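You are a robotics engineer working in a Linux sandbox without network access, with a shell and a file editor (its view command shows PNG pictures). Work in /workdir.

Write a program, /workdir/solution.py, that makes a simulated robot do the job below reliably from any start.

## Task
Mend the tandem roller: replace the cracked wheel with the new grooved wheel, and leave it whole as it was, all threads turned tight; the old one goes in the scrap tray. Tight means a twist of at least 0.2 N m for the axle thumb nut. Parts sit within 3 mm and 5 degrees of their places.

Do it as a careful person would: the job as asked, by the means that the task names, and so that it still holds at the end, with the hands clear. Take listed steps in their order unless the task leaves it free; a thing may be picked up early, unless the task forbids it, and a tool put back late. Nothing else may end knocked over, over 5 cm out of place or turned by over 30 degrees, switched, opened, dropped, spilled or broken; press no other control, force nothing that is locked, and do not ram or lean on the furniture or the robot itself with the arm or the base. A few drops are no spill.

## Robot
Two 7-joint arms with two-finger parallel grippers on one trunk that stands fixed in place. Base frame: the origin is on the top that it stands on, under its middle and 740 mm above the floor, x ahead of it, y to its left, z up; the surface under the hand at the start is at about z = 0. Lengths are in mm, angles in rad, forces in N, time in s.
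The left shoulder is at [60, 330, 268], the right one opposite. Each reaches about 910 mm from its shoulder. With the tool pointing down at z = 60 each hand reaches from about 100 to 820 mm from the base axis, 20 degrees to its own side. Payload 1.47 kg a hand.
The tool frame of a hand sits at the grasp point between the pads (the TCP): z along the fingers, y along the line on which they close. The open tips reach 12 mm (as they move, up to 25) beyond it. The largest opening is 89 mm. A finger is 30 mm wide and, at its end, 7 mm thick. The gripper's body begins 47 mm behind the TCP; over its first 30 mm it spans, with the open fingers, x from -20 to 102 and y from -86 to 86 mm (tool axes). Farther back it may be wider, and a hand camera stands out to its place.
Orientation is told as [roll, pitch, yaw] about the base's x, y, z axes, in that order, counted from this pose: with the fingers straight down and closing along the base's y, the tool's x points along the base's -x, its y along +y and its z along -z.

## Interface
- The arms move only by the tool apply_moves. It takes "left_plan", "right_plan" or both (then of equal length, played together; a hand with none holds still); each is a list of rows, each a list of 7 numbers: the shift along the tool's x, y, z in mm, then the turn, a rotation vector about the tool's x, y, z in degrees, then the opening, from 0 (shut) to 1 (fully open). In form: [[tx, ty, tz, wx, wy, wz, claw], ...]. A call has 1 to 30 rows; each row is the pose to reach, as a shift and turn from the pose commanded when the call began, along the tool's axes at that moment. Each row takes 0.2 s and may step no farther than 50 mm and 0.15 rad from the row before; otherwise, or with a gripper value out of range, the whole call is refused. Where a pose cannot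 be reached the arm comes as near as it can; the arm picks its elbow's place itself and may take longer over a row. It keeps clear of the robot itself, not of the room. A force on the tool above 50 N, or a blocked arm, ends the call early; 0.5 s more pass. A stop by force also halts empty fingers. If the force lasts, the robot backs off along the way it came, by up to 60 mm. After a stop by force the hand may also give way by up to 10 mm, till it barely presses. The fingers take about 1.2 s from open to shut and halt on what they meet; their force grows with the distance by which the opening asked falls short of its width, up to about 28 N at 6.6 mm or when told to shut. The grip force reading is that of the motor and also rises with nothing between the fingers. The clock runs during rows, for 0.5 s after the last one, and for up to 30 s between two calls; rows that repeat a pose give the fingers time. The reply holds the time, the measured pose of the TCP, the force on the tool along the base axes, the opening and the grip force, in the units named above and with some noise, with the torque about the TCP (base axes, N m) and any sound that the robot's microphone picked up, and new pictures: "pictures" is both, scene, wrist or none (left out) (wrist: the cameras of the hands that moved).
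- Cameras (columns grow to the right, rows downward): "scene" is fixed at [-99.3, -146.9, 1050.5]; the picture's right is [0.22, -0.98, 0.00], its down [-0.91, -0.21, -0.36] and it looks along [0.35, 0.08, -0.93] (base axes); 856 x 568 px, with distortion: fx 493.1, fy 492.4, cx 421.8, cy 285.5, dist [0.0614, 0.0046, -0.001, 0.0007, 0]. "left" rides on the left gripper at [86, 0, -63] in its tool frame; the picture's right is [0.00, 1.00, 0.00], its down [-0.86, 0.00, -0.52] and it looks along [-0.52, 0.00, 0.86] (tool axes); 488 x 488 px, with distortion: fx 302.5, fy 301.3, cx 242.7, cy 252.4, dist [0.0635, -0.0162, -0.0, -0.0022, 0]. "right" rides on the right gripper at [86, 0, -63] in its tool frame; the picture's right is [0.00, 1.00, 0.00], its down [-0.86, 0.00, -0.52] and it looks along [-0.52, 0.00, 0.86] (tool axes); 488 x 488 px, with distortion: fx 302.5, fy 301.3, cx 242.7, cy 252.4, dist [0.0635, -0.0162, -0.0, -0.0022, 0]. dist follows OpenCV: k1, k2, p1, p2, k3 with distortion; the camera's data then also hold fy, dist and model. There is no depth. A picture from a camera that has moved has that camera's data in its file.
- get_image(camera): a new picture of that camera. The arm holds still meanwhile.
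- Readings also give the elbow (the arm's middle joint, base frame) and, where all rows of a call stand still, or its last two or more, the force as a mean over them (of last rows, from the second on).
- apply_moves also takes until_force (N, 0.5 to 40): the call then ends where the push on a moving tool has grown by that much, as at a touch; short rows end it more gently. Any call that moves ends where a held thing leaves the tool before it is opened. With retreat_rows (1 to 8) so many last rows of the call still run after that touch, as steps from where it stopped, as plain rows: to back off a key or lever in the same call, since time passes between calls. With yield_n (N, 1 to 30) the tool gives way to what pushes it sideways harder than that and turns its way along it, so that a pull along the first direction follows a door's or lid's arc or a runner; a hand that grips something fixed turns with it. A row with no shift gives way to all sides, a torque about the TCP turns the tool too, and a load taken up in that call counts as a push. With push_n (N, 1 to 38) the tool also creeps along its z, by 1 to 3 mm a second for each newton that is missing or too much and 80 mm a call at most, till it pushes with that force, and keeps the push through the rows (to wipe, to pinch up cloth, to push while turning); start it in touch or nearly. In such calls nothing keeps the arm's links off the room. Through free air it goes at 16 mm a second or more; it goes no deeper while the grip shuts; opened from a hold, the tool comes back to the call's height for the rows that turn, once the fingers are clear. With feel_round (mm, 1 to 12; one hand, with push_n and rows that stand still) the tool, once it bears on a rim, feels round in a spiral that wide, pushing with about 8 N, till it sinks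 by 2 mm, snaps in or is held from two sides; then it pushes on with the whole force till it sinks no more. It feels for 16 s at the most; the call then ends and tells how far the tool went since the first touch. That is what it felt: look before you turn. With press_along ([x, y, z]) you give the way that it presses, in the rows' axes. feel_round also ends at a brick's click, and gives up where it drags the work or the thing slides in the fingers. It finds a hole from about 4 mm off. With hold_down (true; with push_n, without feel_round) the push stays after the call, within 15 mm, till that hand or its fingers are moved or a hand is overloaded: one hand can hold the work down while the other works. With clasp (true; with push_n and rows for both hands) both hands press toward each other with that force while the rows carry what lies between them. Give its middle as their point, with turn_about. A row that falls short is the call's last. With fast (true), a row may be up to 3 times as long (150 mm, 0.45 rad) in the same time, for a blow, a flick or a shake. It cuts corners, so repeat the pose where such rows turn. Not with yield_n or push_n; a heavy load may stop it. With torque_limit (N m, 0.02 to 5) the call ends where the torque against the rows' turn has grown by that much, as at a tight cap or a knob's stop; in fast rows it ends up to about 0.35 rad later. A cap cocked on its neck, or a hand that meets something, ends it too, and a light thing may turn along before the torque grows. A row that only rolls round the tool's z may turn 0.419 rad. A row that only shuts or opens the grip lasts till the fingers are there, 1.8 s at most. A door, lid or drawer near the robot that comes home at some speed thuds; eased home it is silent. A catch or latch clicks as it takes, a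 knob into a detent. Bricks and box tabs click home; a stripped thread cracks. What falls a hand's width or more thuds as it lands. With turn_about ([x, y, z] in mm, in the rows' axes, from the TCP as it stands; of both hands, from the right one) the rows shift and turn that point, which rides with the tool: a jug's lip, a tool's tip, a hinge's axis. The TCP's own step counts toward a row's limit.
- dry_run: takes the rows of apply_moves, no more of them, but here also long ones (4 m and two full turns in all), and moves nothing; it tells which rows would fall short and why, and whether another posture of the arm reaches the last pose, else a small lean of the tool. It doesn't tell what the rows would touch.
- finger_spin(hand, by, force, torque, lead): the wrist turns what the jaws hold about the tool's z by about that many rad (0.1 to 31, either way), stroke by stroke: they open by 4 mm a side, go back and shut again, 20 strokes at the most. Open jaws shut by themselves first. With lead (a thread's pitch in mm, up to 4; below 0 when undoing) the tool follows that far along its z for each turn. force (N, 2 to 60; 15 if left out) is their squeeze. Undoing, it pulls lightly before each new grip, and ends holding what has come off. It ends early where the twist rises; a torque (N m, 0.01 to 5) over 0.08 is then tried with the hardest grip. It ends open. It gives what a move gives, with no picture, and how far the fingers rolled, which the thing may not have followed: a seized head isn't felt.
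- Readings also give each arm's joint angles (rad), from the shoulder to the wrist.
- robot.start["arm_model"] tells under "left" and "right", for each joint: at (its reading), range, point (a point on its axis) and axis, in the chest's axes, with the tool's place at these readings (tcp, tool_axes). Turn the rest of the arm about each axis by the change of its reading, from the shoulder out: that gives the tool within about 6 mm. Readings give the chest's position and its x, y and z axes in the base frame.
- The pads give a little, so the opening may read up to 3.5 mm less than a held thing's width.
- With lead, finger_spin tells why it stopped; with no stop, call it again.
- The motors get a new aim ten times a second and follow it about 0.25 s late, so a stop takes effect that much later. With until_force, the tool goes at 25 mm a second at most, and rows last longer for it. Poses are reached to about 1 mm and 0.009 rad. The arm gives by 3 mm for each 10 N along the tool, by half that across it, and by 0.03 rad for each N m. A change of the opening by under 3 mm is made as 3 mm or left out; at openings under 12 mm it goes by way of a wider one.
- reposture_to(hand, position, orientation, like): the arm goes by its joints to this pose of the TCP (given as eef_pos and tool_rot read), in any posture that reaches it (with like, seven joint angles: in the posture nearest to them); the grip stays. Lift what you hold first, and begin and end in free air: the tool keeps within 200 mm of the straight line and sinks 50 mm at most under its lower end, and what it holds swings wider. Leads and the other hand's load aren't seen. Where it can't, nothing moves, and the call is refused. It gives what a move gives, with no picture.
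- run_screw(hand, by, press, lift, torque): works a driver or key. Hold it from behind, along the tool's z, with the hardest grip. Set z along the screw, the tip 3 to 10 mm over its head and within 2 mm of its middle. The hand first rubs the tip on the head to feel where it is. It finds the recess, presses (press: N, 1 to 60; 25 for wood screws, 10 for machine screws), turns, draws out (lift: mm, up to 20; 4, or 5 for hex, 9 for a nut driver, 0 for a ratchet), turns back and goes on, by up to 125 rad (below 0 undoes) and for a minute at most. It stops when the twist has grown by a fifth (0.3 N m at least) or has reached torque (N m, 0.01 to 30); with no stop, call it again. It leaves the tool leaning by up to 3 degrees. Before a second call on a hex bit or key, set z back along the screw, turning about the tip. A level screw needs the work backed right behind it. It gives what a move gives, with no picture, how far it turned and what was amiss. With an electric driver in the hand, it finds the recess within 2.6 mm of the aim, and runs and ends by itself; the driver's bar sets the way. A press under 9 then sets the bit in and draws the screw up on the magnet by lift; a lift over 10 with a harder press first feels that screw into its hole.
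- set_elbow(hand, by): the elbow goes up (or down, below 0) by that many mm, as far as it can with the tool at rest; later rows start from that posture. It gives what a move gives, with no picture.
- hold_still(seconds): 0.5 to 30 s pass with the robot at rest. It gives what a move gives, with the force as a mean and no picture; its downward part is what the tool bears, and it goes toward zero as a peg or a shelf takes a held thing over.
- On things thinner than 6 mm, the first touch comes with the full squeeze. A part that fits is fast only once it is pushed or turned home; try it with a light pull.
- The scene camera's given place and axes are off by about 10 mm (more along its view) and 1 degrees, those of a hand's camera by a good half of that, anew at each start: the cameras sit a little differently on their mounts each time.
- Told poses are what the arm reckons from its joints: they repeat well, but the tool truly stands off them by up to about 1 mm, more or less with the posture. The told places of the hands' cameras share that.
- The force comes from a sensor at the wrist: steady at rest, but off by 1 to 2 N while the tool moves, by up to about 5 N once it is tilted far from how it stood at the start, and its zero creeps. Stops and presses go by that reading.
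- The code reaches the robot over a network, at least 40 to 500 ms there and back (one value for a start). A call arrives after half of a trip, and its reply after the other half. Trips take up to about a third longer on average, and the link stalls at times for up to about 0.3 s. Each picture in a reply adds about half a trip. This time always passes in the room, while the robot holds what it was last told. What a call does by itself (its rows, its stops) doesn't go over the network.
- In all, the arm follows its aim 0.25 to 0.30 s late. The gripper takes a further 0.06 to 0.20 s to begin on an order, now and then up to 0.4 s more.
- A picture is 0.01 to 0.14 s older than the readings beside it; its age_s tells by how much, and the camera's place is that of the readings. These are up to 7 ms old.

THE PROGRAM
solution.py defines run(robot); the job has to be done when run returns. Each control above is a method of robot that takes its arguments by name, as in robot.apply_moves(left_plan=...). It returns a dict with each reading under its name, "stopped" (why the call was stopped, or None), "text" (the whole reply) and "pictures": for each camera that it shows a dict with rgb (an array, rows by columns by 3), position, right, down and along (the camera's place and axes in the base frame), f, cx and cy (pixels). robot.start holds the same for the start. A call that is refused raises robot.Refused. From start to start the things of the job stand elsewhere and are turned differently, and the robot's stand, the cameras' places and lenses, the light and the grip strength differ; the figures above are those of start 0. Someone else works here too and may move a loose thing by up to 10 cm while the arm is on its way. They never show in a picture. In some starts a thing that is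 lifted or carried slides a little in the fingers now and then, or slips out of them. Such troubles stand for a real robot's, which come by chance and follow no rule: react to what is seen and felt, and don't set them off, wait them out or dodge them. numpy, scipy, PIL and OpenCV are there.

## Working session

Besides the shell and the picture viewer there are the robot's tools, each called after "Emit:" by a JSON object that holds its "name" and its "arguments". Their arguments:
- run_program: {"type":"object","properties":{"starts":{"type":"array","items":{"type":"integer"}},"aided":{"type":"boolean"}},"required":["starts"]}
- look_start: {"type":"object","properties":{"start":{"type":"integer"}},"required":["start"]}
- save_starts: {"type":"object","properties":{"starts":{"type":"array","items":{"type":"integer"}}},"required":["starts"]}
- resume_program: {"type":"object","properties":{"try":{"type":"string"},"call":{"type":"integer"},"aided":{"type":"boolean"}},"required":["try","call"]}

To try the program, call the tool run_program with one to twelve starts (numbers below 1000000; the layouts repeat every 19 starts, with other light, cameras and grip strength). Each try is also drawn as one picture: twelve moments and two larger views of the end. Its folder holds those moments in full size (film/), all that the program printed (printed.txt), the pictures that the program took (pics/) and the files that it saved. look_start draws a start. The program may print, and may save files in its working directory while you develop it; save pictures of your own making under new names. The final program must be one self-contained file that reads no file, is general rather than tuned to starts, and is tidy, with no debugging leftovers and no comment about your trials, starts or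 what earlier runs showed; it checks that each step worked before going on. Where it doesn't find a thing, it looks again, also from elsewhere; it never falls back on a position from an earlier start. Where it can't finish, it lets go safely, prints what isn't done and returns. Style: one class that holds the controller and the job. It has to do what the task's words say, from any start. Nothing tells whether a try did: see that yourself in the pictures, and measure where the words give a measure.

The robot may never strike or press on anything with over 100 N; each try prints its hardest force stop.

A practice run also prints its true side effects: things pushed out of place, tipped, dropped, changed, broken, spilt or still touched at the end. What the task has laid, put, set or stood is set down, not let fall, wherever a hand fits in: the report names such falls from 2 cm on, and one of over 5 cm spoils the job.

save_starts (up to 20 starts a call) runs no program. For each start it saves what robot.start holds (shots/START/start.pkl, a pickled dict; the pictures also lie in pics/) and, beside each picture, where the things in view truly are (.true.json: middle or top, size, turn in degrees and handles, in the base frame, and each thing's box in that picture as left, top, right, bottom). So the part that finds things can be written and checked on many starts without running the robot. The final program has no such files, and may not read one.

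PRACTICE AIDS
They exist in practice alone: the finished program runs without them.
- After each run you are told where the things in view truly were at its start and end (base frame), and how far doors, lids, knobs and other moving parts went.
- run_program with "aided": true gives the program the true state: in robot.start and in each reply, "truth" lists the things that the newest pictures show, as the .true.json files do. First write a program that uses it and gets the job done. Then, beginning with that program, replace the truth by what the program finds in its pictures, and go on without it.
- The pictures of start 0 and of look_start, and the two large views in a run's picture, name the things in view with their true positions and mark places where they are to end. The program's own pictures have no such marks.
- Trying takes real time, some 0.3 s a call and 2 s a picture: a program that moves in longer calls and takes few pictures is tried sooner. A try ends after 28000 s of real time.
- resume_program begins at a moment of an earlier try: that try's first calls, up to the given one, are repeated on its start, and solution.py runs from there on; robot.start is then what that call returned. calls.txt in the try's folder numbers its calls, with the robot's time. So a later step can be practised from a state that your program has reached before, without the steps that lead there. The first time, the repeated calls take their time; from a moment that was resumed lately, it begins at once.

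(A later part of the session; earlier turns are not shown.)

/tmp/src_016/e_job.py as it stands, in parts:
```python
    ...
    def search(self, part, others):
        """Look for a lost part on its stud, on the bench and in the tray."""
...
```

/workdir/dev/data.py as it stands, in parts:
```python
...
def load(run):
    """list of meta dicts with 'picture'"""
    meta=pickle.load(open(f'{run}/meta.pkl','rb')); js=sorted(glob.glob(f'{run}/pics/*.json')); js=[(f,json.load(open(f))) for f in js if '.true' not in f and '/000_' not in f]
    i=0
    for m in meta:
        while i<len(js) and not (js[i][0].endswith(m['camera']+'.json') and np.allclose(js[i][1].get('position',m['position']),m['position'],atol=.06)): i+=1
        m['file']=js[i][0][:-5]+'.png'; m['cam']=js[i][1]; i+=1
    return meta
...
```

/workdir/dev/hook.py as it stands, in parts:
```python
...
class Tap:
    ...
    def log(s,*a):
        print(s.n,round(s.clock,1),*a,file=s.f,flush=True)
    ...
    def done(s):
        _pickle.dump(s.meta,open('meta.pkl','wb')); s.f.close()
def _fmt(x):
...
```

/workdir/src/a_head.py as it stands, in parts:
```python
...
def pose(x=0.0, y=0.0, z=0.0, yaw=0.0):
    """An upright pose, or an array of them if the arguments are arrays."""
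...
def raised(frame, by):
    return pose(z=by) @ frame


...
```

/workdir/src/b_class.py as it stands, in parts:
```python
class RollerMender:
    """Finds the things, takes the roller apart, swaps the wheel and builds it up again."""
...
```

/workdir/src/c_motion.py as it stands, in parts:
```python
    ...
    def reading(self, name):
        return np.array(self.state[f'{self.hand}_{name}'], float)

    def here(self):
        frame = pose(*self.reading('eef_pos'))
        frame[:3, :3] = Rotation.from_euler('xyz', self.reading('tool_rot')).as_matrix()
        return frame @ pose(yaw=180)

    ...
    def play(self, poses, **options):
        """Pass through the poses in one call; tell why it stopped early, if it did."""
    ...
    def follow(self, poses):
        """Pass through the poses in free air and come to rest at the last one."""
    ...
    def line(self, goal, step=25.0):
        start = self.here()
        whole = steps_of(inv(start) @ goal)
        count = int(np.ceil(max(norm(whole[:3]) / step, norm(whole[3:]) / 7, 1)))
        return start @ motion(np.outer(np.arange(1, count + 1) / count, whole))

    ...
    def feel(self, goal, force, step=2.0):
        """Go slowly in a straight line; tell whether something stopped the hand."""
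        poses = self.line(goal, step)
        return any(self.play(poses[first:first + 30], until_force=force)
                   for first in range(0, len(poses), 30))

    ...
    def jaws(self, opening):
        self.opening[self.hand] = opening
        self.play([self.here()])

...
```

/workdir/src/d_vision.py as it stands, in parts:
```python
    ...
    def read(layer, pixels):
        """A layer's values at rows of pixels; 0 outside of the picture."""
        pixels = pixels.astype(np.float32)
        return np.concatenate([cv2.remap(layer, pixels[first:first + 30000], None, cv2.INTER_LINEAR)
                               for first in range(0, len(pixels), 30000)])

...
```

```bash
cd /workdir && python3 - <<'EOF'
import pickle,glob,numpy as np,json
for n in sorted([int(p.split('/')[1]) for p in glob.glob('shots/*/start.pkl')],key=lambda n:(n%19,n)):
    s=pickle.load(open(f'shots/{n}/start.pkl','rb'))
    out=[]
    for h,y in(('left',330),('right',-330)):
        p=s[h+'_eef_pos']; sh=np.add(s['arm_model'][h]['point'][0],s['chest position'])
        out.append(f"{np.round(p).astype(int).tolist()} r{np.hypot(p[0]-sh[0],p[1]-sh[1]):.0f} rot{np.round(s[h+'_tool_rot'],1).tolist()} sh{np.round(sh).astype(int).tolist()} q{np.round(s[h+'_joint angles'],1).tolist()}")
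    print(n%19,n,*out,sep=' | ')
EOF
python3 dev/v4.py 2>&1 | head -3; sed -n 1,30p dev/v4.py
```

```text
0 | 0 | [426, 478, 244] r395 rot[0.0, 0.0, 0.0] sh[60, 330, 268] q[-0.9, -0.3, 0.4, 2.3, 0.1, 1.1, 2.6] | [434, -330, 244] r374 rot[0.0, 0.0, 0.0] sh[60, -330, 268] q[1.4, -0.9, -1.0, 2.3, -0.7, 1.4, -2.5]
0 | 19 | [430, 475, 244] r397 rot[0.0, 0.0, 0.0] sh[60, 330, 268] q[-1.3, -0.4, 0.8, 2.2, 0.3, 1.2, 2.5] | [434, -330, 245] r374 rot[0.0, 0.0, 0.0] sh[60, -330, 268] q[1.3, -0.8, -1.0, 2.3, -0.7, 1.4, -2.6]
1 | 1 | [371, 276, 316] r315 rot[0.0, 0.0, -0.0] sh[60, 330, 268] q[1.1, -0.8, -0.7, 2.3, -0.4, 1.5, -2.5] | [383, -80, 287] r409 rot[0.0, 0.0, 0.0] sh[60, -330, 268] q[0.8, -0.2, -0.1, 2.1, -0.0, 1.3, -2.5]
1 | 20 | [406, 222, 314] r362 rot[0.0, 0.0, 0.0] sh[60, 330, 268] q[1.4, -0.7, -0.8, 2.2, -0.5, 1.5, -2.4] | [381, -92, 324] r399 rot[0.0, 0.0, -0.0] sh[60, -330, 268] q[0.8, -0.3, -0.2, 2.0, -0.1, 1.4, -2.5]
2 | 2 | [391, 366, 309] r333 rot[0.0, 0.0, 0.0] sh[60, 330, 268] q[-0.7, -0.6, 0.5, 2.3, 0.2, 1.4, 2.8] | [461, -47, 244] r491 rot[0.0, 0.0, 0.0] sh[60, -330, 268] q[0.5, 0.1, 0.2, 1.9, -0.0, 1.2, -2.5]
3 | 3 | [397, 237, 329] r350 rot[0.0, 0.0, 0.0] sh[60, 330, 268] q[1.1, -0.6, -0.6, 2.2, -0.3, 1.5, -2.5] | [376, -108, 301] r386 rot[0.0, -0.0, 0.0] sh[60, -330, 268] q[0.9, -0.3, -0.3, 2.2, -0.1, 1.3, -2.4]
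3 | 22 | [416, 201, 305] r379 rot[0.0, 0.0, -0.0] sh[60, 330, 268] q[0.7, -0.4, -0.3, 2.2, -0.1, 1.3, -2.7] | [433, -163, 266] r409 rot[0.0, 0.0, 0.0] sh[60, -330, 268] q[1.4, -0.4, -0.9, 2.2, -0.3, 1.2, -2.4]
4 | 4 | [387, 253, 296] r336 rot[0.0, 0.0, 0.0] sh[60, 330, 268] q[0.7, -0.5, -0.4, 2.3, -0.2, 1.3, -2.7] | [384, -76, 348] r412 rot[0.0, 0.0, 0.0] sh[60, -330, 268] q[0.7, -0.2, -0.0, 1.9, -0.0, 1.4, -2.5]
4 | 23 | [409, 218, 270] r367 rot[0.0, 0.0, 0.0] sh[60, 330, 268] q[1.3, -0.6, -0.8, 2.3, -0.4, 1.3, -2.4] | [378, -106, 303] r389 rot[0.0, -0.0, 0.0] sh[60, -330, 268] q[0.9, -0.3, -0.3, 2.1, -0.1, 1.3, -2.4]
5 | 5 | [406, 496, 306] r383 rot[0.0, -0.0, -0.0] sh[60, 330, 268] q[-0.8, -0.3, 0.3, 2.1, 0.1, 1.3, 2.6] | [462, 25, 306] r536 rot[0.0, 0.0, 0.0] sh[60, -330, 268] q[0.6, 0.2, 0.2, 1.6, -0.0, 1.4, -2.4]
5 | 24 | [408, 455, 274] r370 rot[0.0, 0.0, 0.0] sh[60, 330, 268] q[-0.6, -0.4, 0.2, 2.3, 0.1, 1.2, 2.7] | [387, 62, 341] r511 rot[0.0, 0.0, -0.0] sh[60, -330, 268] q[0.8, 0.1, 0.1, 1.6, -0.0, 1.4, -2.3]
5 | 43 | [427, 477, 259] r396 rot[0.0, 0.0, 0.0] sh[60, 330, 268] q[-1.1, -0.3, 0.6, 2.2, 0.2, 1.2, 2.6] | [463, 9, 308] r526 rot[0.0, 0.0, -0.0] sh[60, -330, 268] q[0.5, 0.2, 0.2, 1.6, -0.0, 1.4, -2.4]
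5 | 138 | [410, 493, 274] r386 rot[0.0, 0.0, 0.0] sh[60, 330, 268] q[-1.2, -0.4, 0.7, 2.2, 0.3, 1.3, 2.5] | [456, 80, 263] r570 rot[0.0, 0.0, 0.0] sh[60, -330, 268] q[0.7, 0.3, 0.1, 1.5, -0.0, 1.3, -2.3]
6 | 6 | [380, 96, 324] r397 rot[0.0, 0.0, 0.0] sh[60, 330, 268] q[0.7, -0.3, -0.1, 2.1, -0.0, 1.4, -2.5] | [414, -207, 310] r375 rot[0.0, 0.0, 0.0] sh[60, -330, 268] q[1.4, -0.6, -0.8, 2.1, -0.4, 1.4, -2.4]
6 | 25 | [436, 155, 283] r415 rot[0.0, 0.0, 0.0] sh[60, 330, 268] q[0.7, -0.2, -0.2, 2.1, -0.1, 1.2, -2.7] | [418, -198, 314] r382 rot[0.0, 0.0, 0.0] sh[60, -330, 268] q[1.4, -0.5, -0.8, 2.1, -0.4, 1.4, -2.4]
7 | 7 | [418, 200, 308] r381 rot[0.0, 0.0, 0.0] sh[60, 330, 268] q[0.6, -0.3, -0.3, 2.1, -0.1, 1.3, -2.7] | [430, -170, 273] r403 rot[0.0, 0.0, 0.0] sh[60, -330, 268] q[1.4, -0.4, -0.9, 2.2, -0.3, 1.3, -2.4]
7 | 26 | [405, 224, 307] r360 rot[-0.0, -0.0, -0.0] sh[60, 330, 268] q[0.6, -0.4, -0.3, 2.2, -0.1, 1.3, -2.7] | [444, -129, 285] r433 rot[-0.0, 0.0, 0.0] sh[60, -330, 268] q[0.9, -0.2, -0.4, 2.0, -0.1, 1.3, -2.6]
8 | 8 | [397, 239, 277] r349 rot[0.0, 0.0, 0.0] sh[60, 330, 268] q[1.3, -0.7, -0.8, 2.3, -0.5, 1.4, -2.4] | [367, -136, 344] r364 rot[0.0, 0.0, 0.0] sh[60, -330, 268] q[1.0, -0.4, -0.4, 2.1, -0.2, 1.5, -2.4]
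8 | 27 | [385, 256, 310] r334 rot[0.0, 0.0, 0.0] sh[60, 330, 268] q[1.4, -0.8, -0.8, 2.2, -0.5, 1.6, -2.4] | [367, -136, 304] r363 rot[0.0, 0.0, 0.0] sh[60, -330, 268] q[1.0, -0.4, -0.4, 2.2, -0.1, 1.3, -2.4]
9 | 9 | [417, 354, 312] r358 rot[0.0, 0.0, 0.0] sh[60, 330, 268] q[1.2, -0.8, -0.9, 2.2, -0.6, 1.5, -2.7] | [388, -56, 327] r428 rot[0.0, 0.0, -0.0] sh[60, -330, 268] q[0.6, -0.2, 0.1, 1.9, 0.0, 1.4, -2.5]
9 | 28 | [453, 398, 273] r399 rot[0.0, 0.0, 0.0] sh[60, 330, 268] q[-0.6, -0.3, 0.4, 2.2, 0.1, 1.2, 2.9] | [509, -31, 304] r540 rot[0.0, -0.0, 0.0] sh[60, -330, 268] q[0.1, 0.2, 0.5, 1.6, -0.1, 1.4, -2.5]
10 | 10 | [462, -23, 299] r535 rot[0.0, 0.0, 0.0] sh[60, 330, 268] q[0.5, 0.2, 0.2, 1.6, -0.0, 1.3, -2.4] | [438, -468, 275] r403 rot[-0.0, -0.0, 0.0] sh[60, -330, 268] q[-1.1, -0.3, 0.7, 2.2, 0.2, 1.2, 2.6]
10 | 29 | [460, -48, 218] r550 rot[0.0, 0.0, 0.0] sh[60, 330, 268] q[0.6, 0.3, 0.2, 1.7, -0.0, 1.1, -2.4] | [415, -488, 278] r389 rot[0.0, -0.0, 0.0] sh[60, -330, 268] q[-1.2, -0.4, 0.7, 2.2, 0.2, 1.3, 2.5]
11 | 11 | [383, 259, 309] r331 rot[0.0, 0.0, -0.0] sh[60, 330, 268] q[0.9, -0.6, -0.5, 2.3, -0.3, 1.4, -2.6] | [453, -93, 260] r459 rot[0.0, 0.0, 0.0] sh[60, -330, 268] q[0.4, -0.1, 0.1, 2.0, 0.0, 1.2, -2.6]
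11 | 30 | [418, 199, 284] r382 rot[0.0, 0.0, 0.0] sh[60, 330, 268] q[0.7, -0.3, -0.3, 2.2, -0.1, 1.3, -2.7] | [375, -112, 298] r383 rot[0.0, 0.0, 0.0] sh[60, -330, 268] q[1.0, -0.3, -0.3, 2.2, -0.1, 1.3, -2.4]
12 | 12 | [443, 131, 283] r432 rot[0.0, 0.0, 0.0] sh[60, 330, 268] q[0.8, -0.2, -0.3, 2.0, -0.1, 1.2, -2.6] | [337, -199, 344] r306 rot[0.0, 0.0, 0.0] sh[60, -330, 268] q[1.1, -0.7, -0.4, 2.2, -0.3, 1.5, -2.4]
12 | 31 | [365, 142, 349] r358 rot[0.0, 0.0, 0.0] sh[60, 330, 268] q[1.1, -0.4, -0.4, 2.1, -0.2, 1.5, -2.4] | [432, -243, 290] r382 rot[0.0, -0.0, 0.0] sh[60, -330, 268] q[1.6, -0.8, -1.0, 2.1, -0.6, 1.5, -2.3]
13 | 13 | [547, 340, 238] r487 rot[0.0, 0.0, 0.0] sh[60, 330, 268] q[1.8, -0.6, -1.5, 1.9, -0.6, 1.3, -2.7] | [451, -105, 276] r451 rot[0.0, 0.0, -0.0] sh[60, -330, 268] q[0.5, -0.1, -0.0, 2.0, -0.0, 1.2, -2.6]
14 | 14 | [385, 70, 334] r416 rot[0.0, 0.0, 0.0] sh[60, 330, 268] q[0.7, -0.2, -0.0, 2.0, -0.0, 1.4, -2.5] | [379, -265, 324] r326 rot[0.0, 0.0, 0.0] sh[60, -330, 268] q[1.3, -0.8, -0.7, 2.2, -0.5, 1.6, -2.4]
14 | 33 | [388, 58, 313] r426 rot[-0.0, -0.0, 0.0] sh[60, 330, 268] q[0.6, -0.2, 0.1, 2.0, 0.0, 1.3, -2.5] | [451, -298, 278] r392 rot[0.0, 0.0, 0.0] sh[60, -330, 268] q[1.2, -0.5, -0.9, 2.2, -0.4, 1.3, -2.7]
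15 | 15 | [444, 129, 254] r434 rot[0.0, 0.0, 0.0] sh[60, 330, 268] q[0.7, -0.1, -0.2, 2.1, -0.0, 1.2, -2.6] | [379, -265, 303] r326 rot[0.0, -0.0, 0.0] sh[60, -330, 268] q[1.3, -0.8, -0.7, 2.3, -0.5, 1.5, -2.4]
15 | 34 | [514, 194, 242] r474 rot[0.0, 0.0, 0.0] sh[60, 330, 268] q[0.2, 0.0, 0.1, 2.0, 0.0, 1.1, -2.8] | [504, -268, 248] r448 rot[0.0, 0.0, 0.0] sh[60, -330, 268] q[1.4, -0.3, -1.2, 2.1, -0.3, 1.2, -2.8]
16 | 16 | [377, 104, 293] r390 rot[0.0, 0.0, 0.0] sh[60, 330, 268] q[0.8, -0.3, -0.1, 2.2, -0.0, 1.3, -2.5] | [387, -254, 348] r336 rot[-0.0, -0.0, 0.0] sh[60, -330, 268] q[1.3, -0.7, -0.7, 2.1, -0.5, 1.6, -2.4]
16 | 35 | [434, 163, 283] r409 rot[-0.0, -0.0, 0.0] sh[60, 330, 268] q[0.7, -0.2, -0.2, 2.1, -0.1, 1.2, -2.7] | [395, -241, 291] r347 rot[0.0, -0.0, 0.0] sh[60, -330, 268] q[1.3, -0.7, -0.8, 2.3, -0.5, 1.4, -2.4]
17 | 17 | [406, 224, 267] r362 rot[0.0, -0.0, 0.0] sh[60, 330, 268] q[0.6, -0.4, -0.3, 2.3, -0.1, 1.2, -2.7] | [376, -108, 329] r386 rot[0.0, 0.0, -0.0] sh[60, -330, 268] q[0.8, -0.3, -0.2, 2.1, -0.1, 1.4, -2.5]
17 | 36 | [402, 230, 314] r356 rot[0.0, 0.0, -0.0] sh[60, 330, 268] q[0.6, -0.4, -0.3, 2.2, -0.1, 1.4, -2.7] | [367, -135, 348] r364 rot[-0.0, -0.0, 0.0] sh[60, -330, 268] q[1.0, -0.4, -0.4, 2.1, -0.2, 1.5, -2.4]
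18 | 18 | [382, 514, 327] r371 rot[0.0, 0.0, 0.0] sh[60, 330, 268] q[-0.8, -0.4, 0.2, 2.1, 0.1, 1.4, 2.5] | [390, 30, 299] r488 rot[0.0, 0.0, 0.0] sh[60, -330, 268] q[0.8, 0.0, 0.1, 1.8, -0.0, 1.3, -2.3]
18 | 37 | [346, 407, 344] r296 rot[0.0, 0.0, 0.0] sh[60, 330, 268] q[-0.8, -0.7, 0.4, 2.2, 0.2, 1.5, 2.6] | [515, 31, 240] r581 rot[0.0, -0.0, 0.0] sh[60, -330, 268] q[0.4, 0.4, 0.3, 1.5, -0.1, 1.3, -2.4]
Traceback (most recent call last):
  File "/workdir/dev/v4.py", line 14, in <module>
    mont(A+B,'v/a.png',len(A),None,L+L)
# v4.py run:call[:name] ...  crops round a thing (by truth) with its colour layer
import sys; sys.path.insert(0,'/workdir/dev')
from v2 import *; from show import draw; from mont import mont
TN={'n':('axle thumb nut',NUT),'c':('carriage cover',COVER),'s':('spacer collar',SPACER),'w':('grooved wheel',NEW_WHEEL),'o':('cracked wheel',OLD_WHEEL)}
A=[];B=[];L=[]
for a in sys.argv[1:]:
    run,n,*k=a.split(':'); s=int(run.split('start')[1]); m=new(s); meta=load('runs/'+run); x=[x for x in meta if x['n']>=int(n) and x['camera']!='scene'][0]
    name,sh=TN[k[0] if k else 'n']; m.mount=x['mount']; p=picture(x); v=m.view(x['camera'],p)
    t=dict(centre=eval(k[1]),tilt='?') if len(k)>1 else min([t for t in x['truth'] if t['name']==name],key=lambda t:norm(np.array(t['centre'][:2])-x['hand'][:2,3]))
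    f=pose(*t['centre'])@pose(z=-sh.height/2)
    from types import SimpleNamespace as NS
    a_,b_=draw(m,v,p['rgb'],sh,f,pad=2.2,size=240,dots=False); A.append(a_); B.append(b_); L.append(f"{s} {x['n']} t{t['tilt']}")
    print(a,x['n'],x['where'][:40],t['centre'],t['tilt'],np.round(m.bench_tone.get(x['camera'],0),2))
mont(A+B,'v/a.png',len(A),None,L+L)
```

```bash
cd /workdir && grep "feel<take" runs/023_start162/log.txt | tail -6 | cut -c1-520; ls runs/023_start162 runs/023_start162/pics | head -30; ls runs/023_start162/pics | tail -8
```

```text
346 574.1 apply_ feel<take<step_with<step_with r [313.7, -117.7, 38.2] yaw 75.2 lean 11.6 F [0.3, 0.9, 2.2] Tz 0.01 w 58.0 g 0.4 q [0.7, 0.1, 0.0, 2.6, -0.0, 0.7, -0.6] stopped in row 12 (right hand): the force on the tool changed by as much as was asked; the commanded pose now lies on the row's line, as far along as the tool got
366 607.6 apply_ feel<take<step_with<step_with r [314.4, -117.5, 32.0] yaw 74.9 lean 18.0 F [0.5, 0.0, -0.3] Tz -0.02 w 58.0 g 0.3 q [0.3, 0.2, 0.4, 2.5, -0.1, 0.8, -0.5] stopped in row 13 (right hand): the force on the tool changed by as much as was asked; the commanded pose now lies on the row's line, as far along as the tool got
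388 643.7 apply_ feel<take<step_with<step_with r [314.5, -117.3, 30.6] yaw 75.6 lean 17.9 F [0.3, -0.2, 0.5] Tz -0.02 w 58.0 g 0.0 q [0.3, 0.2, 0.4, 2.5, -0.1, 0.8, -0.6] stopped in row 13 (right hand): the force on the tool changed by as much as was asked; the commanded pose now lies on the row's line, as far along as the tool got
408 677.9 apply_ feel<take<step_with<step_with r [313.7, -117.6, 30.5] yaw 75.6 lean 18.0 F [0.0, -0.1, 1.3] Tz -0.04 w 58.0 g 0.1 q [0.3, 0.2, 0.4, 2.5, -0.1, 0.8, -0.6] stopped in row 13 (right hand): the force on the tool changed by as much as was asked; the commanded pose now lies on the row's line, as far along as the tool got
427 711.1 apply_ feel<take<step_with<step_with r [314.4, -117.6, 30.6] yaw 75.6 lean 18.0 F [0.0, 0.1, 1.3] Tz -0.02 w 58.0 g 0.1 q [0.4, 0.2, 0.3, 2.5, -0.1, 0.8, -0.6] stopped in row 13 (right hand): the force on the tool changed by as much as was asked; the commanded pose now lies on the row's line, as far along as the tool got
446 744.0 apply_ feel<take<step_with<step_with r [313.7, -117.4, 30.5] yaw 75.6 lean 17.9 F [0.9, -0.2, 0.1] Tz -0.03 w 58.0 g 0.3 q [0.7, 0.2, -0.0, 2.5, 0.0, 0.8, -0.6] stopped in row 13 (right hand): the force on the tool changed by as much as was asked; the commanded pose now lies on the row's line, as far along as the tool got
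runs/023_start162:
calls.txt
film
film.png
log.txt
meta.pkl
pics
printed.txt
solution.py

runs/023_start162/pics:
000_left.json
000_left.png
000_right.json
000_right.png
000_scene.json
000_scene.png
013_scene.json
013_scene.png
017_left.json
017_left.png
020_left.json
020_left.png
022_left.json
022_left.png
024_left.json
024_left.png
027_left.json
027_left.png
034_right.json
471_right.json
471_right.png
482_right.json
482_right.png
486_right.json
486_right.png
491_right.json
491_right.png
```

```bash
cd /workdir && python3 - <<'EOF'
import glob,re,numpy as np
for r in sorted(glob.glob('runs/0[12]*_start*')):
    try: L=open(r+'/log.txt').read().split('\n')
    except: continue
    hold=None
    for i,l in enumerate(L):
        if '## hold' in l:
            hold=l.split('## hold')[1].strip(); 
            for j in range(i,0,-1):
                m=re.search(r' [lr] \[([^\]]*)\]',L[j])
                if m: p0=np.array(eval('['+m.group(1)+']')); t0=float(L[j].split()[1]); break
        if 'left the tool' in l and '##' not in l and 'Error' not in l:
            m=re.search(r' [lr] \[([^\]]*)\]',l)
            if not m: continue
            p=np.array(eval('['+m.group(1)+']'))
            nxt=[x for x in L[i:i+80] if '## located' in x or '## spot' in x]
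            print(r[5:],l.split()[0],hold,l.split()[3][:28],'d',np.round(p-p0).tolist() if hold else '', 'dt %.1f'%(float(l.split()[1])-t0) if hold else '', (nxt[0].split('##')[1][:60] if nxt else ''))
EOF
```

```text
013_start0 237 cracked wheel feel<take<fetch<transfer d [-0.0, 0.0, 31.0] dt 2.7 
016_start13 254 cracked wheel follow<travel<lay<scrap d [-340.0, 16.0, 43.0] dt 11.8 
016_start16 196 thumb nut follow<travel<lay<park d [18.0, -31.0, 12.0] dt 3.8 
016_start16 337 spacer follow<travel<mount_part<tra d [6.0, 11.0, 42.0] dt 4.0 
016_start16 622 thumb nut follow<travel<mount_part<tra d [16.0, 27.0, 64.0] dt 4.2 
016_start8 130 thumb nut follow<travel<lay<park d [-33.0, 70.0, 8.0] dt 3.4 
018_start13 345 cover feel<take<step_with<step_wit d [0.0, -1.0, 15.0] dt 1.6  spot dark <549.0 222.6 -0.7 y178.6 l0.3> 1.61 917
018_start18 407 spacer follow<travel<mount_part<ste d [-76.0, 242.0, 58.0] dt 5.5  spot orange <236.6 194.3 9.3 y72.6 l179.5> 1.71 241
018_start8 239 fitted wheel feel<take<step_with<step_wit d [-0.0, -0.0, 50.0] dt 4.1  spot brown <588.3 65.3 20.2 y20.5 l177.6> 1.11 112
020_start0 181 thumb nut feel<take<step_with<step_wit d [-1.0, 0.0, 34.0] dt 2.8  spot brass <210.1 102.0 16.2 y-27.0 l179.5> 1.85 714
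020_start16 124 thumb nut follow<travel<step_with<tran d [-0.0, -0.0, 8.0] dt 2.2  spot brass <509.6 -64.8 43.4 y-36.8 l2.4> 1.82 735
021_start16 315 thumb nut feel<take<step_with<step_wit d [0.0, 1.0, 37.0] dt 2.9  spot brass <573.9 -131.1 16.8 y-101.9 l177.5> 1.93 236
021_start16 342 thumb nut follow<travel<lay<park d [-9.0, -8.0, 38.0] dt 6.1  spot brass <608.1 -153.7 16.9 y117.2 l177.6> 1.94 226
023_start162 221 cover follow<travel<lay<park d [86.0, 30.0, 21.0] dt 4.9  spot dark <301.0 -132.4 16.7 y78.8 l154.8> 1.43 1299
023_start21 133 thumb nut feel<take<step_with<step_wit d [0.0, -0.0, 7.0] dt 1.8  spot brass <186.1 137.6 43.6 y-161.7 l2.4> 1.71 804
023_start68 195 cover follow<travel<lay<park d [37.0, 138.0, 18.0] dt 4.5  spot dark <569.1 123.9 15.8 y9.0 l157.6> 1.36 1136
```

```bash
cd /workdir && cat > dev/x1.py <<'EOF'
def run(robot):
    import pickle
    t=Tap(robot); t.troubles=[]
    rep=robot.hold_still(seconds=0.5)
    t.start=dict(rep); t.start['arm_model']={'left':{'point':[[60,330,0]]},'right':{'point':[[60,-330,0]]}}; t.start['chest position']=[0,0,268]
    m=RollerMender(t); t.ctl=m; m.hand='right'; m.opening['right']=58
    def show(tag):
        r=robot.get_image(camera='right')
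        print(tag,_fmt(m.here()),m.reading('force'),[(x['name'][:6],x['centre'],x['yaw'],x['tilt']) for x in r['truth'] if x['name'] in('carriage cover','axle thumb nut')])
    def drag(at,z,d,force,mode):
        m.follow(m.line(pose(*at,90,75))); m.jaws(0)
        m.feel(pose(*at,z+25+8,75),4,step=4); m.feel(pose(*at,z+25-8,75),force)
        print('touch',_fmt(m.here()),m.reading('force'))
        goal=pose(*d)@m.here()
        if mode: s=m.play(m.line(goal,4),push_n=force)
        else: s=m.feel(goal,12,step=4)
        print(s,_fmt(m.here()),m.reading('force'))
        m.follow(m.line(raised(m.here(),70))); m.jaws(60); show('after')
    show('before')
    drag((315,-92),8.5,(30,5),4,0)
    drag((335,-90),8.5,(0,30),5,1)
    drag((337,-60),8.5,(30,0),3,1)
    t.done()
EOF
cat src/a_head.py src/b_class.py src/c_motion.py src/d_vision.py src/e_job.py dev/hook.py dev/x1.py > solution.py; tail -3 runs/023_start162/calls.txt; grep -n "^44[4-7] " runs/023_start162/log.txt | cut -c1-80
```

```text
445 740.5 s apply_moves
446 744.0 s apply_moves
447 747.7 s apply_moves
493:444 739.4 apply_ follow<travel<approach<take r [314.2, -117.2, 83.6] yaw 75.
494:445 740.5 apply_ follow<settle<take<step_with r [314.0, -117.6, 73.6] yaw 75
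495:446 744.0 apply_ feel<take<step_with<step_with r [313.7, -117.4, 30.5] yaw 7
496:446 744.0 ## TROUBLE cover the fingers met something on the way down
497:446 744.0 ## FAILED the cover: the fingers met something on the way down
498:446 744.0 Traceback (most recent call last):
512:447 747.7 apply_ feel<back_off<give_up<mend r [314.2, -117.5, 89.7] yaw 75.7
```

Emit:
{"name": "resume_program", "arguments": {"try": "023_start162", "call": 447, "aided": true}}

```text
start 162: the program ran to its end; ended at 794 s after 26 calls; force stops 0; side effects: none; picture: runs/025_start162/film.png
truly, at the start (base frame, mm): grooved wheel middle [323.0, 131.0, 7.0], turned -101.0 degrees; grooved wheel middle [235.0, -189.0, 13.0], turned -90.0 degrees; carriage cover middle [243.0, -150.0, 34.0], turned -90.0 degrees; axle thumb nut middle [235.0, -111.0, 45.0], turned -90.0 degrees; axle thumb nut middle [235.0, -189.0, 45.0], turned -90.0 degrees; cracked wheel middle [235.0, -111.0, 13.0], turned -90.0 degrees; scrap tray top [220.0, -450.0, 4.0], turned -90.0 degrees; leaflet middle [561.0, -165.0, 133.0], turned -87.0 degrees; scrap tray middle [220.0, -450.0, 15.0], turned -90.0 degrees; tandem roller carriage middle [243.0, -150.0, 24.0], turned -90.0 degrees
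truly, at the end (base frame, mm): grooved wheel middle [323.0, 131.0, 7.0], turned -101.0 degrees; spacer collar middle [235.0, -111.0, 25.0], turned -90.0 degrees; grooved wheel middle [234.0, -189.0, 13.0], turned -90.0 degrees; spacer collar middle [234.0, -189.0, 25.0], turned -90.0 degrees; carriage cover middle [325.0, -91.0, 4.0], turned -106.0 degrees; axle thumb nut middle [341.0, -170.0, 8.0], turned -126.0 degrees; axle thumb nut middle [336.0, -229.0, 8.0], turned 174.0 degrees; cracked wheel middle [235.0, -111.0, 13.0], turned -90.0 degrees; tandem roller carriage middle [242.0, -150.0, 24.0], turned -90.0 degrees; leaflet middle [561.0, -165.0, 133.0], turned -87.0 degrees; scrap tray middle [220.0, -450.0, 15.0], turned -90.0 degrees
before <314.1 -117.6 89.7 y75.6 l17.9> [ 0.6 -0.1 -0.5] [('carria', [308.0, -122.0, 4.0], -104.0, 0), ('axle t', [337.0, -170.0, 8.0], -127.0, 0), ('axle t', [336.0, -229.0, 8.0], 174.0, 0)]
touch <315.4 -92.0 32.7 y74.8 l0.3> [ 0.6  0.1 -0.1]
False <345.3 -87.4 32.7 y74.8 l0.1> [ 0.  -0.5  1.4]
after <345.5 -87.2 102.5 y74.8 l0.1> [ 0.4  0.2 -0.4] [('carria', [309.0, -122.0, 4.0], -105.0, 0), ('axle t', [337.0, -170.0, 8.0], -127.0, 0), ('axle t', [336.0, -229.0, 8.0], 174.0, 0)]
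touch <336.1 -89.6 32.6 y74.8 l0.0> [ 0.7  0.3 -0.3]
None <336.4 -59.5 32.7 y75.2 l0.1> [ 0.3 -0.2  6. ]
after <334.9 -59.7 100.0 y75.2 l0.0> [ 0.4  0.1 -0.5] [('carria', [310.0, -93.0, 4.0], -104.0, 0), ('axle t', [337.0, -170.0, 8.0], -127.0, 0), ('axle t', [336.0, -229.0, 8.0], 174.0, 0)]
touch <337.2 -60.0 32.7 y75.3 l0.0> [ 0.7  0.2 -0.2]
None <367.3 -60.1 31.2 y75.3 l0.0> [ 0.6  0.2 -0.2]
after <366.7 -59.9 101.2 y75.3 l0.0> [ 0.6  0.4 -0.3] [('carria', [325.0, -91.0, 4.0], -106.0, 0), ('axle t', [341.0, -170.0, 8.0], -126.0, 0), ('axle t', [336.0, -229.0, 8.0], 174.0, 0)]
```

```bash
cd /workdir && python3 - <<'EOF'
s=open('dev/x1.py').read()
s=s.replace("if mode: s=m.play(m.line(goal,4),push_n=force)","""if mode:
            try: s=m.play(m.line(goal,2.5),push_n=force,**mode); print(m.state['text'][-300:])
            except RuntimeError as e: s=str(e)""")
s=s[:s.index("    drag((315,-92)")]+"""    drag((315,-92),8.5,(30,10),5,dict(until_force=12))
    drag((322,-85),8.5,(0,35),5,dict(yield_n=10))
    t.done()
"""
open('dev/x1.py','w').write(s)
EOF
cat src/a_head.py src/b_class.py src/c_motion.py src/d_vision.py src/e_job.py dev/hook.py dev/x1.py > solution.py
```

```text
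(no output)
```

Emit:
{"name": "resume_program", "arguments": {"try": "023_start162", "call": 447, "aided": true}}

```text
start 162: the program ran to its end; ended at 782 s after 18 calls; force stops 0; side effects: none; picture: runs/026_start162/film.png
truly, at the start (base frame, mm): grooved wheel middle [323.0, 131.0, 7.0], turned -101.0 degrees; grooved wheel middle [235.0, -189.0, 13.0], turned -90.0 degrees; carriage cover middle [243.0, -150.0, 34.0], turned -90.0 degrees; axle thumb nut middle [235.0, -111.0, 45.0], turned -90.0 degrees; axle thumb nut middle [235.0, -189.0, 45.0], turned -90.0 degrees; cracked wheel middle [235.0, -111.0, 13.0], turned -90.0 degrees; scrap tray top [220.0, -450.0, 4.0], turned -90.0 degrees; leaflet middle [561.0, -165.0, 133.0], turned -87.0 degrees; scrap tray middle [220.0, -450.0, 15.0], turned -90.0 degrees; tandem roller carriage middle [243.0, -150.0, 24.0], turned -90.0 degrees
truly, at the end (base frame, mm): grooved wheel middle [323.0, 131.0, 7.0], turned -101.0 degrees; spacer collar middle [235.0, -111.0, 25.0], turned -90.0 degrees; grooved wheel middle [234.0, -189.0, 13.0], turned -90.0 degrees; spacer collar middle [234.0, -189.0, 25.0], turned -90.0 degrees; carriage cover middle [335.0, -77.0, 4.0], turned -107.0 degrees; axle thumb nut middle [354.0, -172.0, 8.0], turned -129.0 degrees; axle thumb nut middle [336.0, -229.0, 8.0], turned 174.0 degrees; cracked wheel middle [235.0, -111.0, 13.0], turned -90.0 degrees; scrap tray top [220.0, -450.0, 4.0], turned -90.0 degrees; tandem roller carriage middle [242.0, -150.0, 24.0], turned -90.0 degrees; leaflet middle [561.0, -165.0, 133.0], turned -87.0 degrees; scrap tray middle [220.0, -450.0, 15.0], turned -90.0 degrees
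before <314.1 -117.6 89.7 y75.6 l17.9> [ 0.6 -0.1 -0.5] [('carria', [308.0, -122.0, 4.0], -104.0, 0), ('axle t', [337.0, -170.0, 8.0], -127.0, 0), ('axle t', [336.0, -229.0, 8.0], 174.0, 0)]
touch <315.3 -91.2 32.7 y74.9 l0.3> [0.8 0.1 0.2]

right_grasp_force: 19.8
right_joint angles: [0.709, 0.105, 0.01, 2.587, -0.01, 0.449, -0.579]
right_elbow: [123.0, -276.0, 554.0]
right joints allow a turn about the tool's z of: [3.665, -2.443]
chest position: [0.1, 0.1, 267.9]
chest axes: [[1.0, 0.0, 0.0001], [0.0, 1.0, 0.0], [-0.0001, 0.0, 1.0]]
None <344.9 -81.4 32.7 y74.9 l0.2> [-1.9 -0.9  4.9]
after <345.1 -81.4 100.4 y74.9 l0.3> [ 0.5  0.1 -0.3] [('carria', [334.0, -112.0, 4.0], -108.0, 0), ('axle t', [353.0, -172.0, 8.0], -128.0, 0), ('axle t', [336.0, -229.0, 8.0], 174.0, 0)]
touch <322.3 -85.0 32.5 y74.9 l0.3> [0.6 0.1 0.1]
right_grasp_force: 22.1
right_joint angles: [0.747, 0.122, 0.07, 2.562, -0.031, 0.456, -0.464]
right_elbow: [122.1, -267.9, 552.0]
right joints allow a turn about the tool's z of: [3.665, -2.618]
chest position: [0.1, 0.1, 267.9]
chest axes: [[1.0, 0.0, 0.0001], [0.0, 1.0, 0.0], [-0.0001, 0.0, 1.0]]
None <323.2 -49.2 32.5 y74.9 l0.3> [ 0.6 -0.3  5.5]
after <322.5 -50.3 100.1 y75.3 l0.3> [ 0.6  0.3 -0.3] [('carria', [335.0, -77.0, 4.0], -107.0, 0), ('axle t', [354.0, -172.0, 8.0], -129.0, 0), ('axle t', [336.0, -229.0, 8.0], 174.0, 0)]
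```

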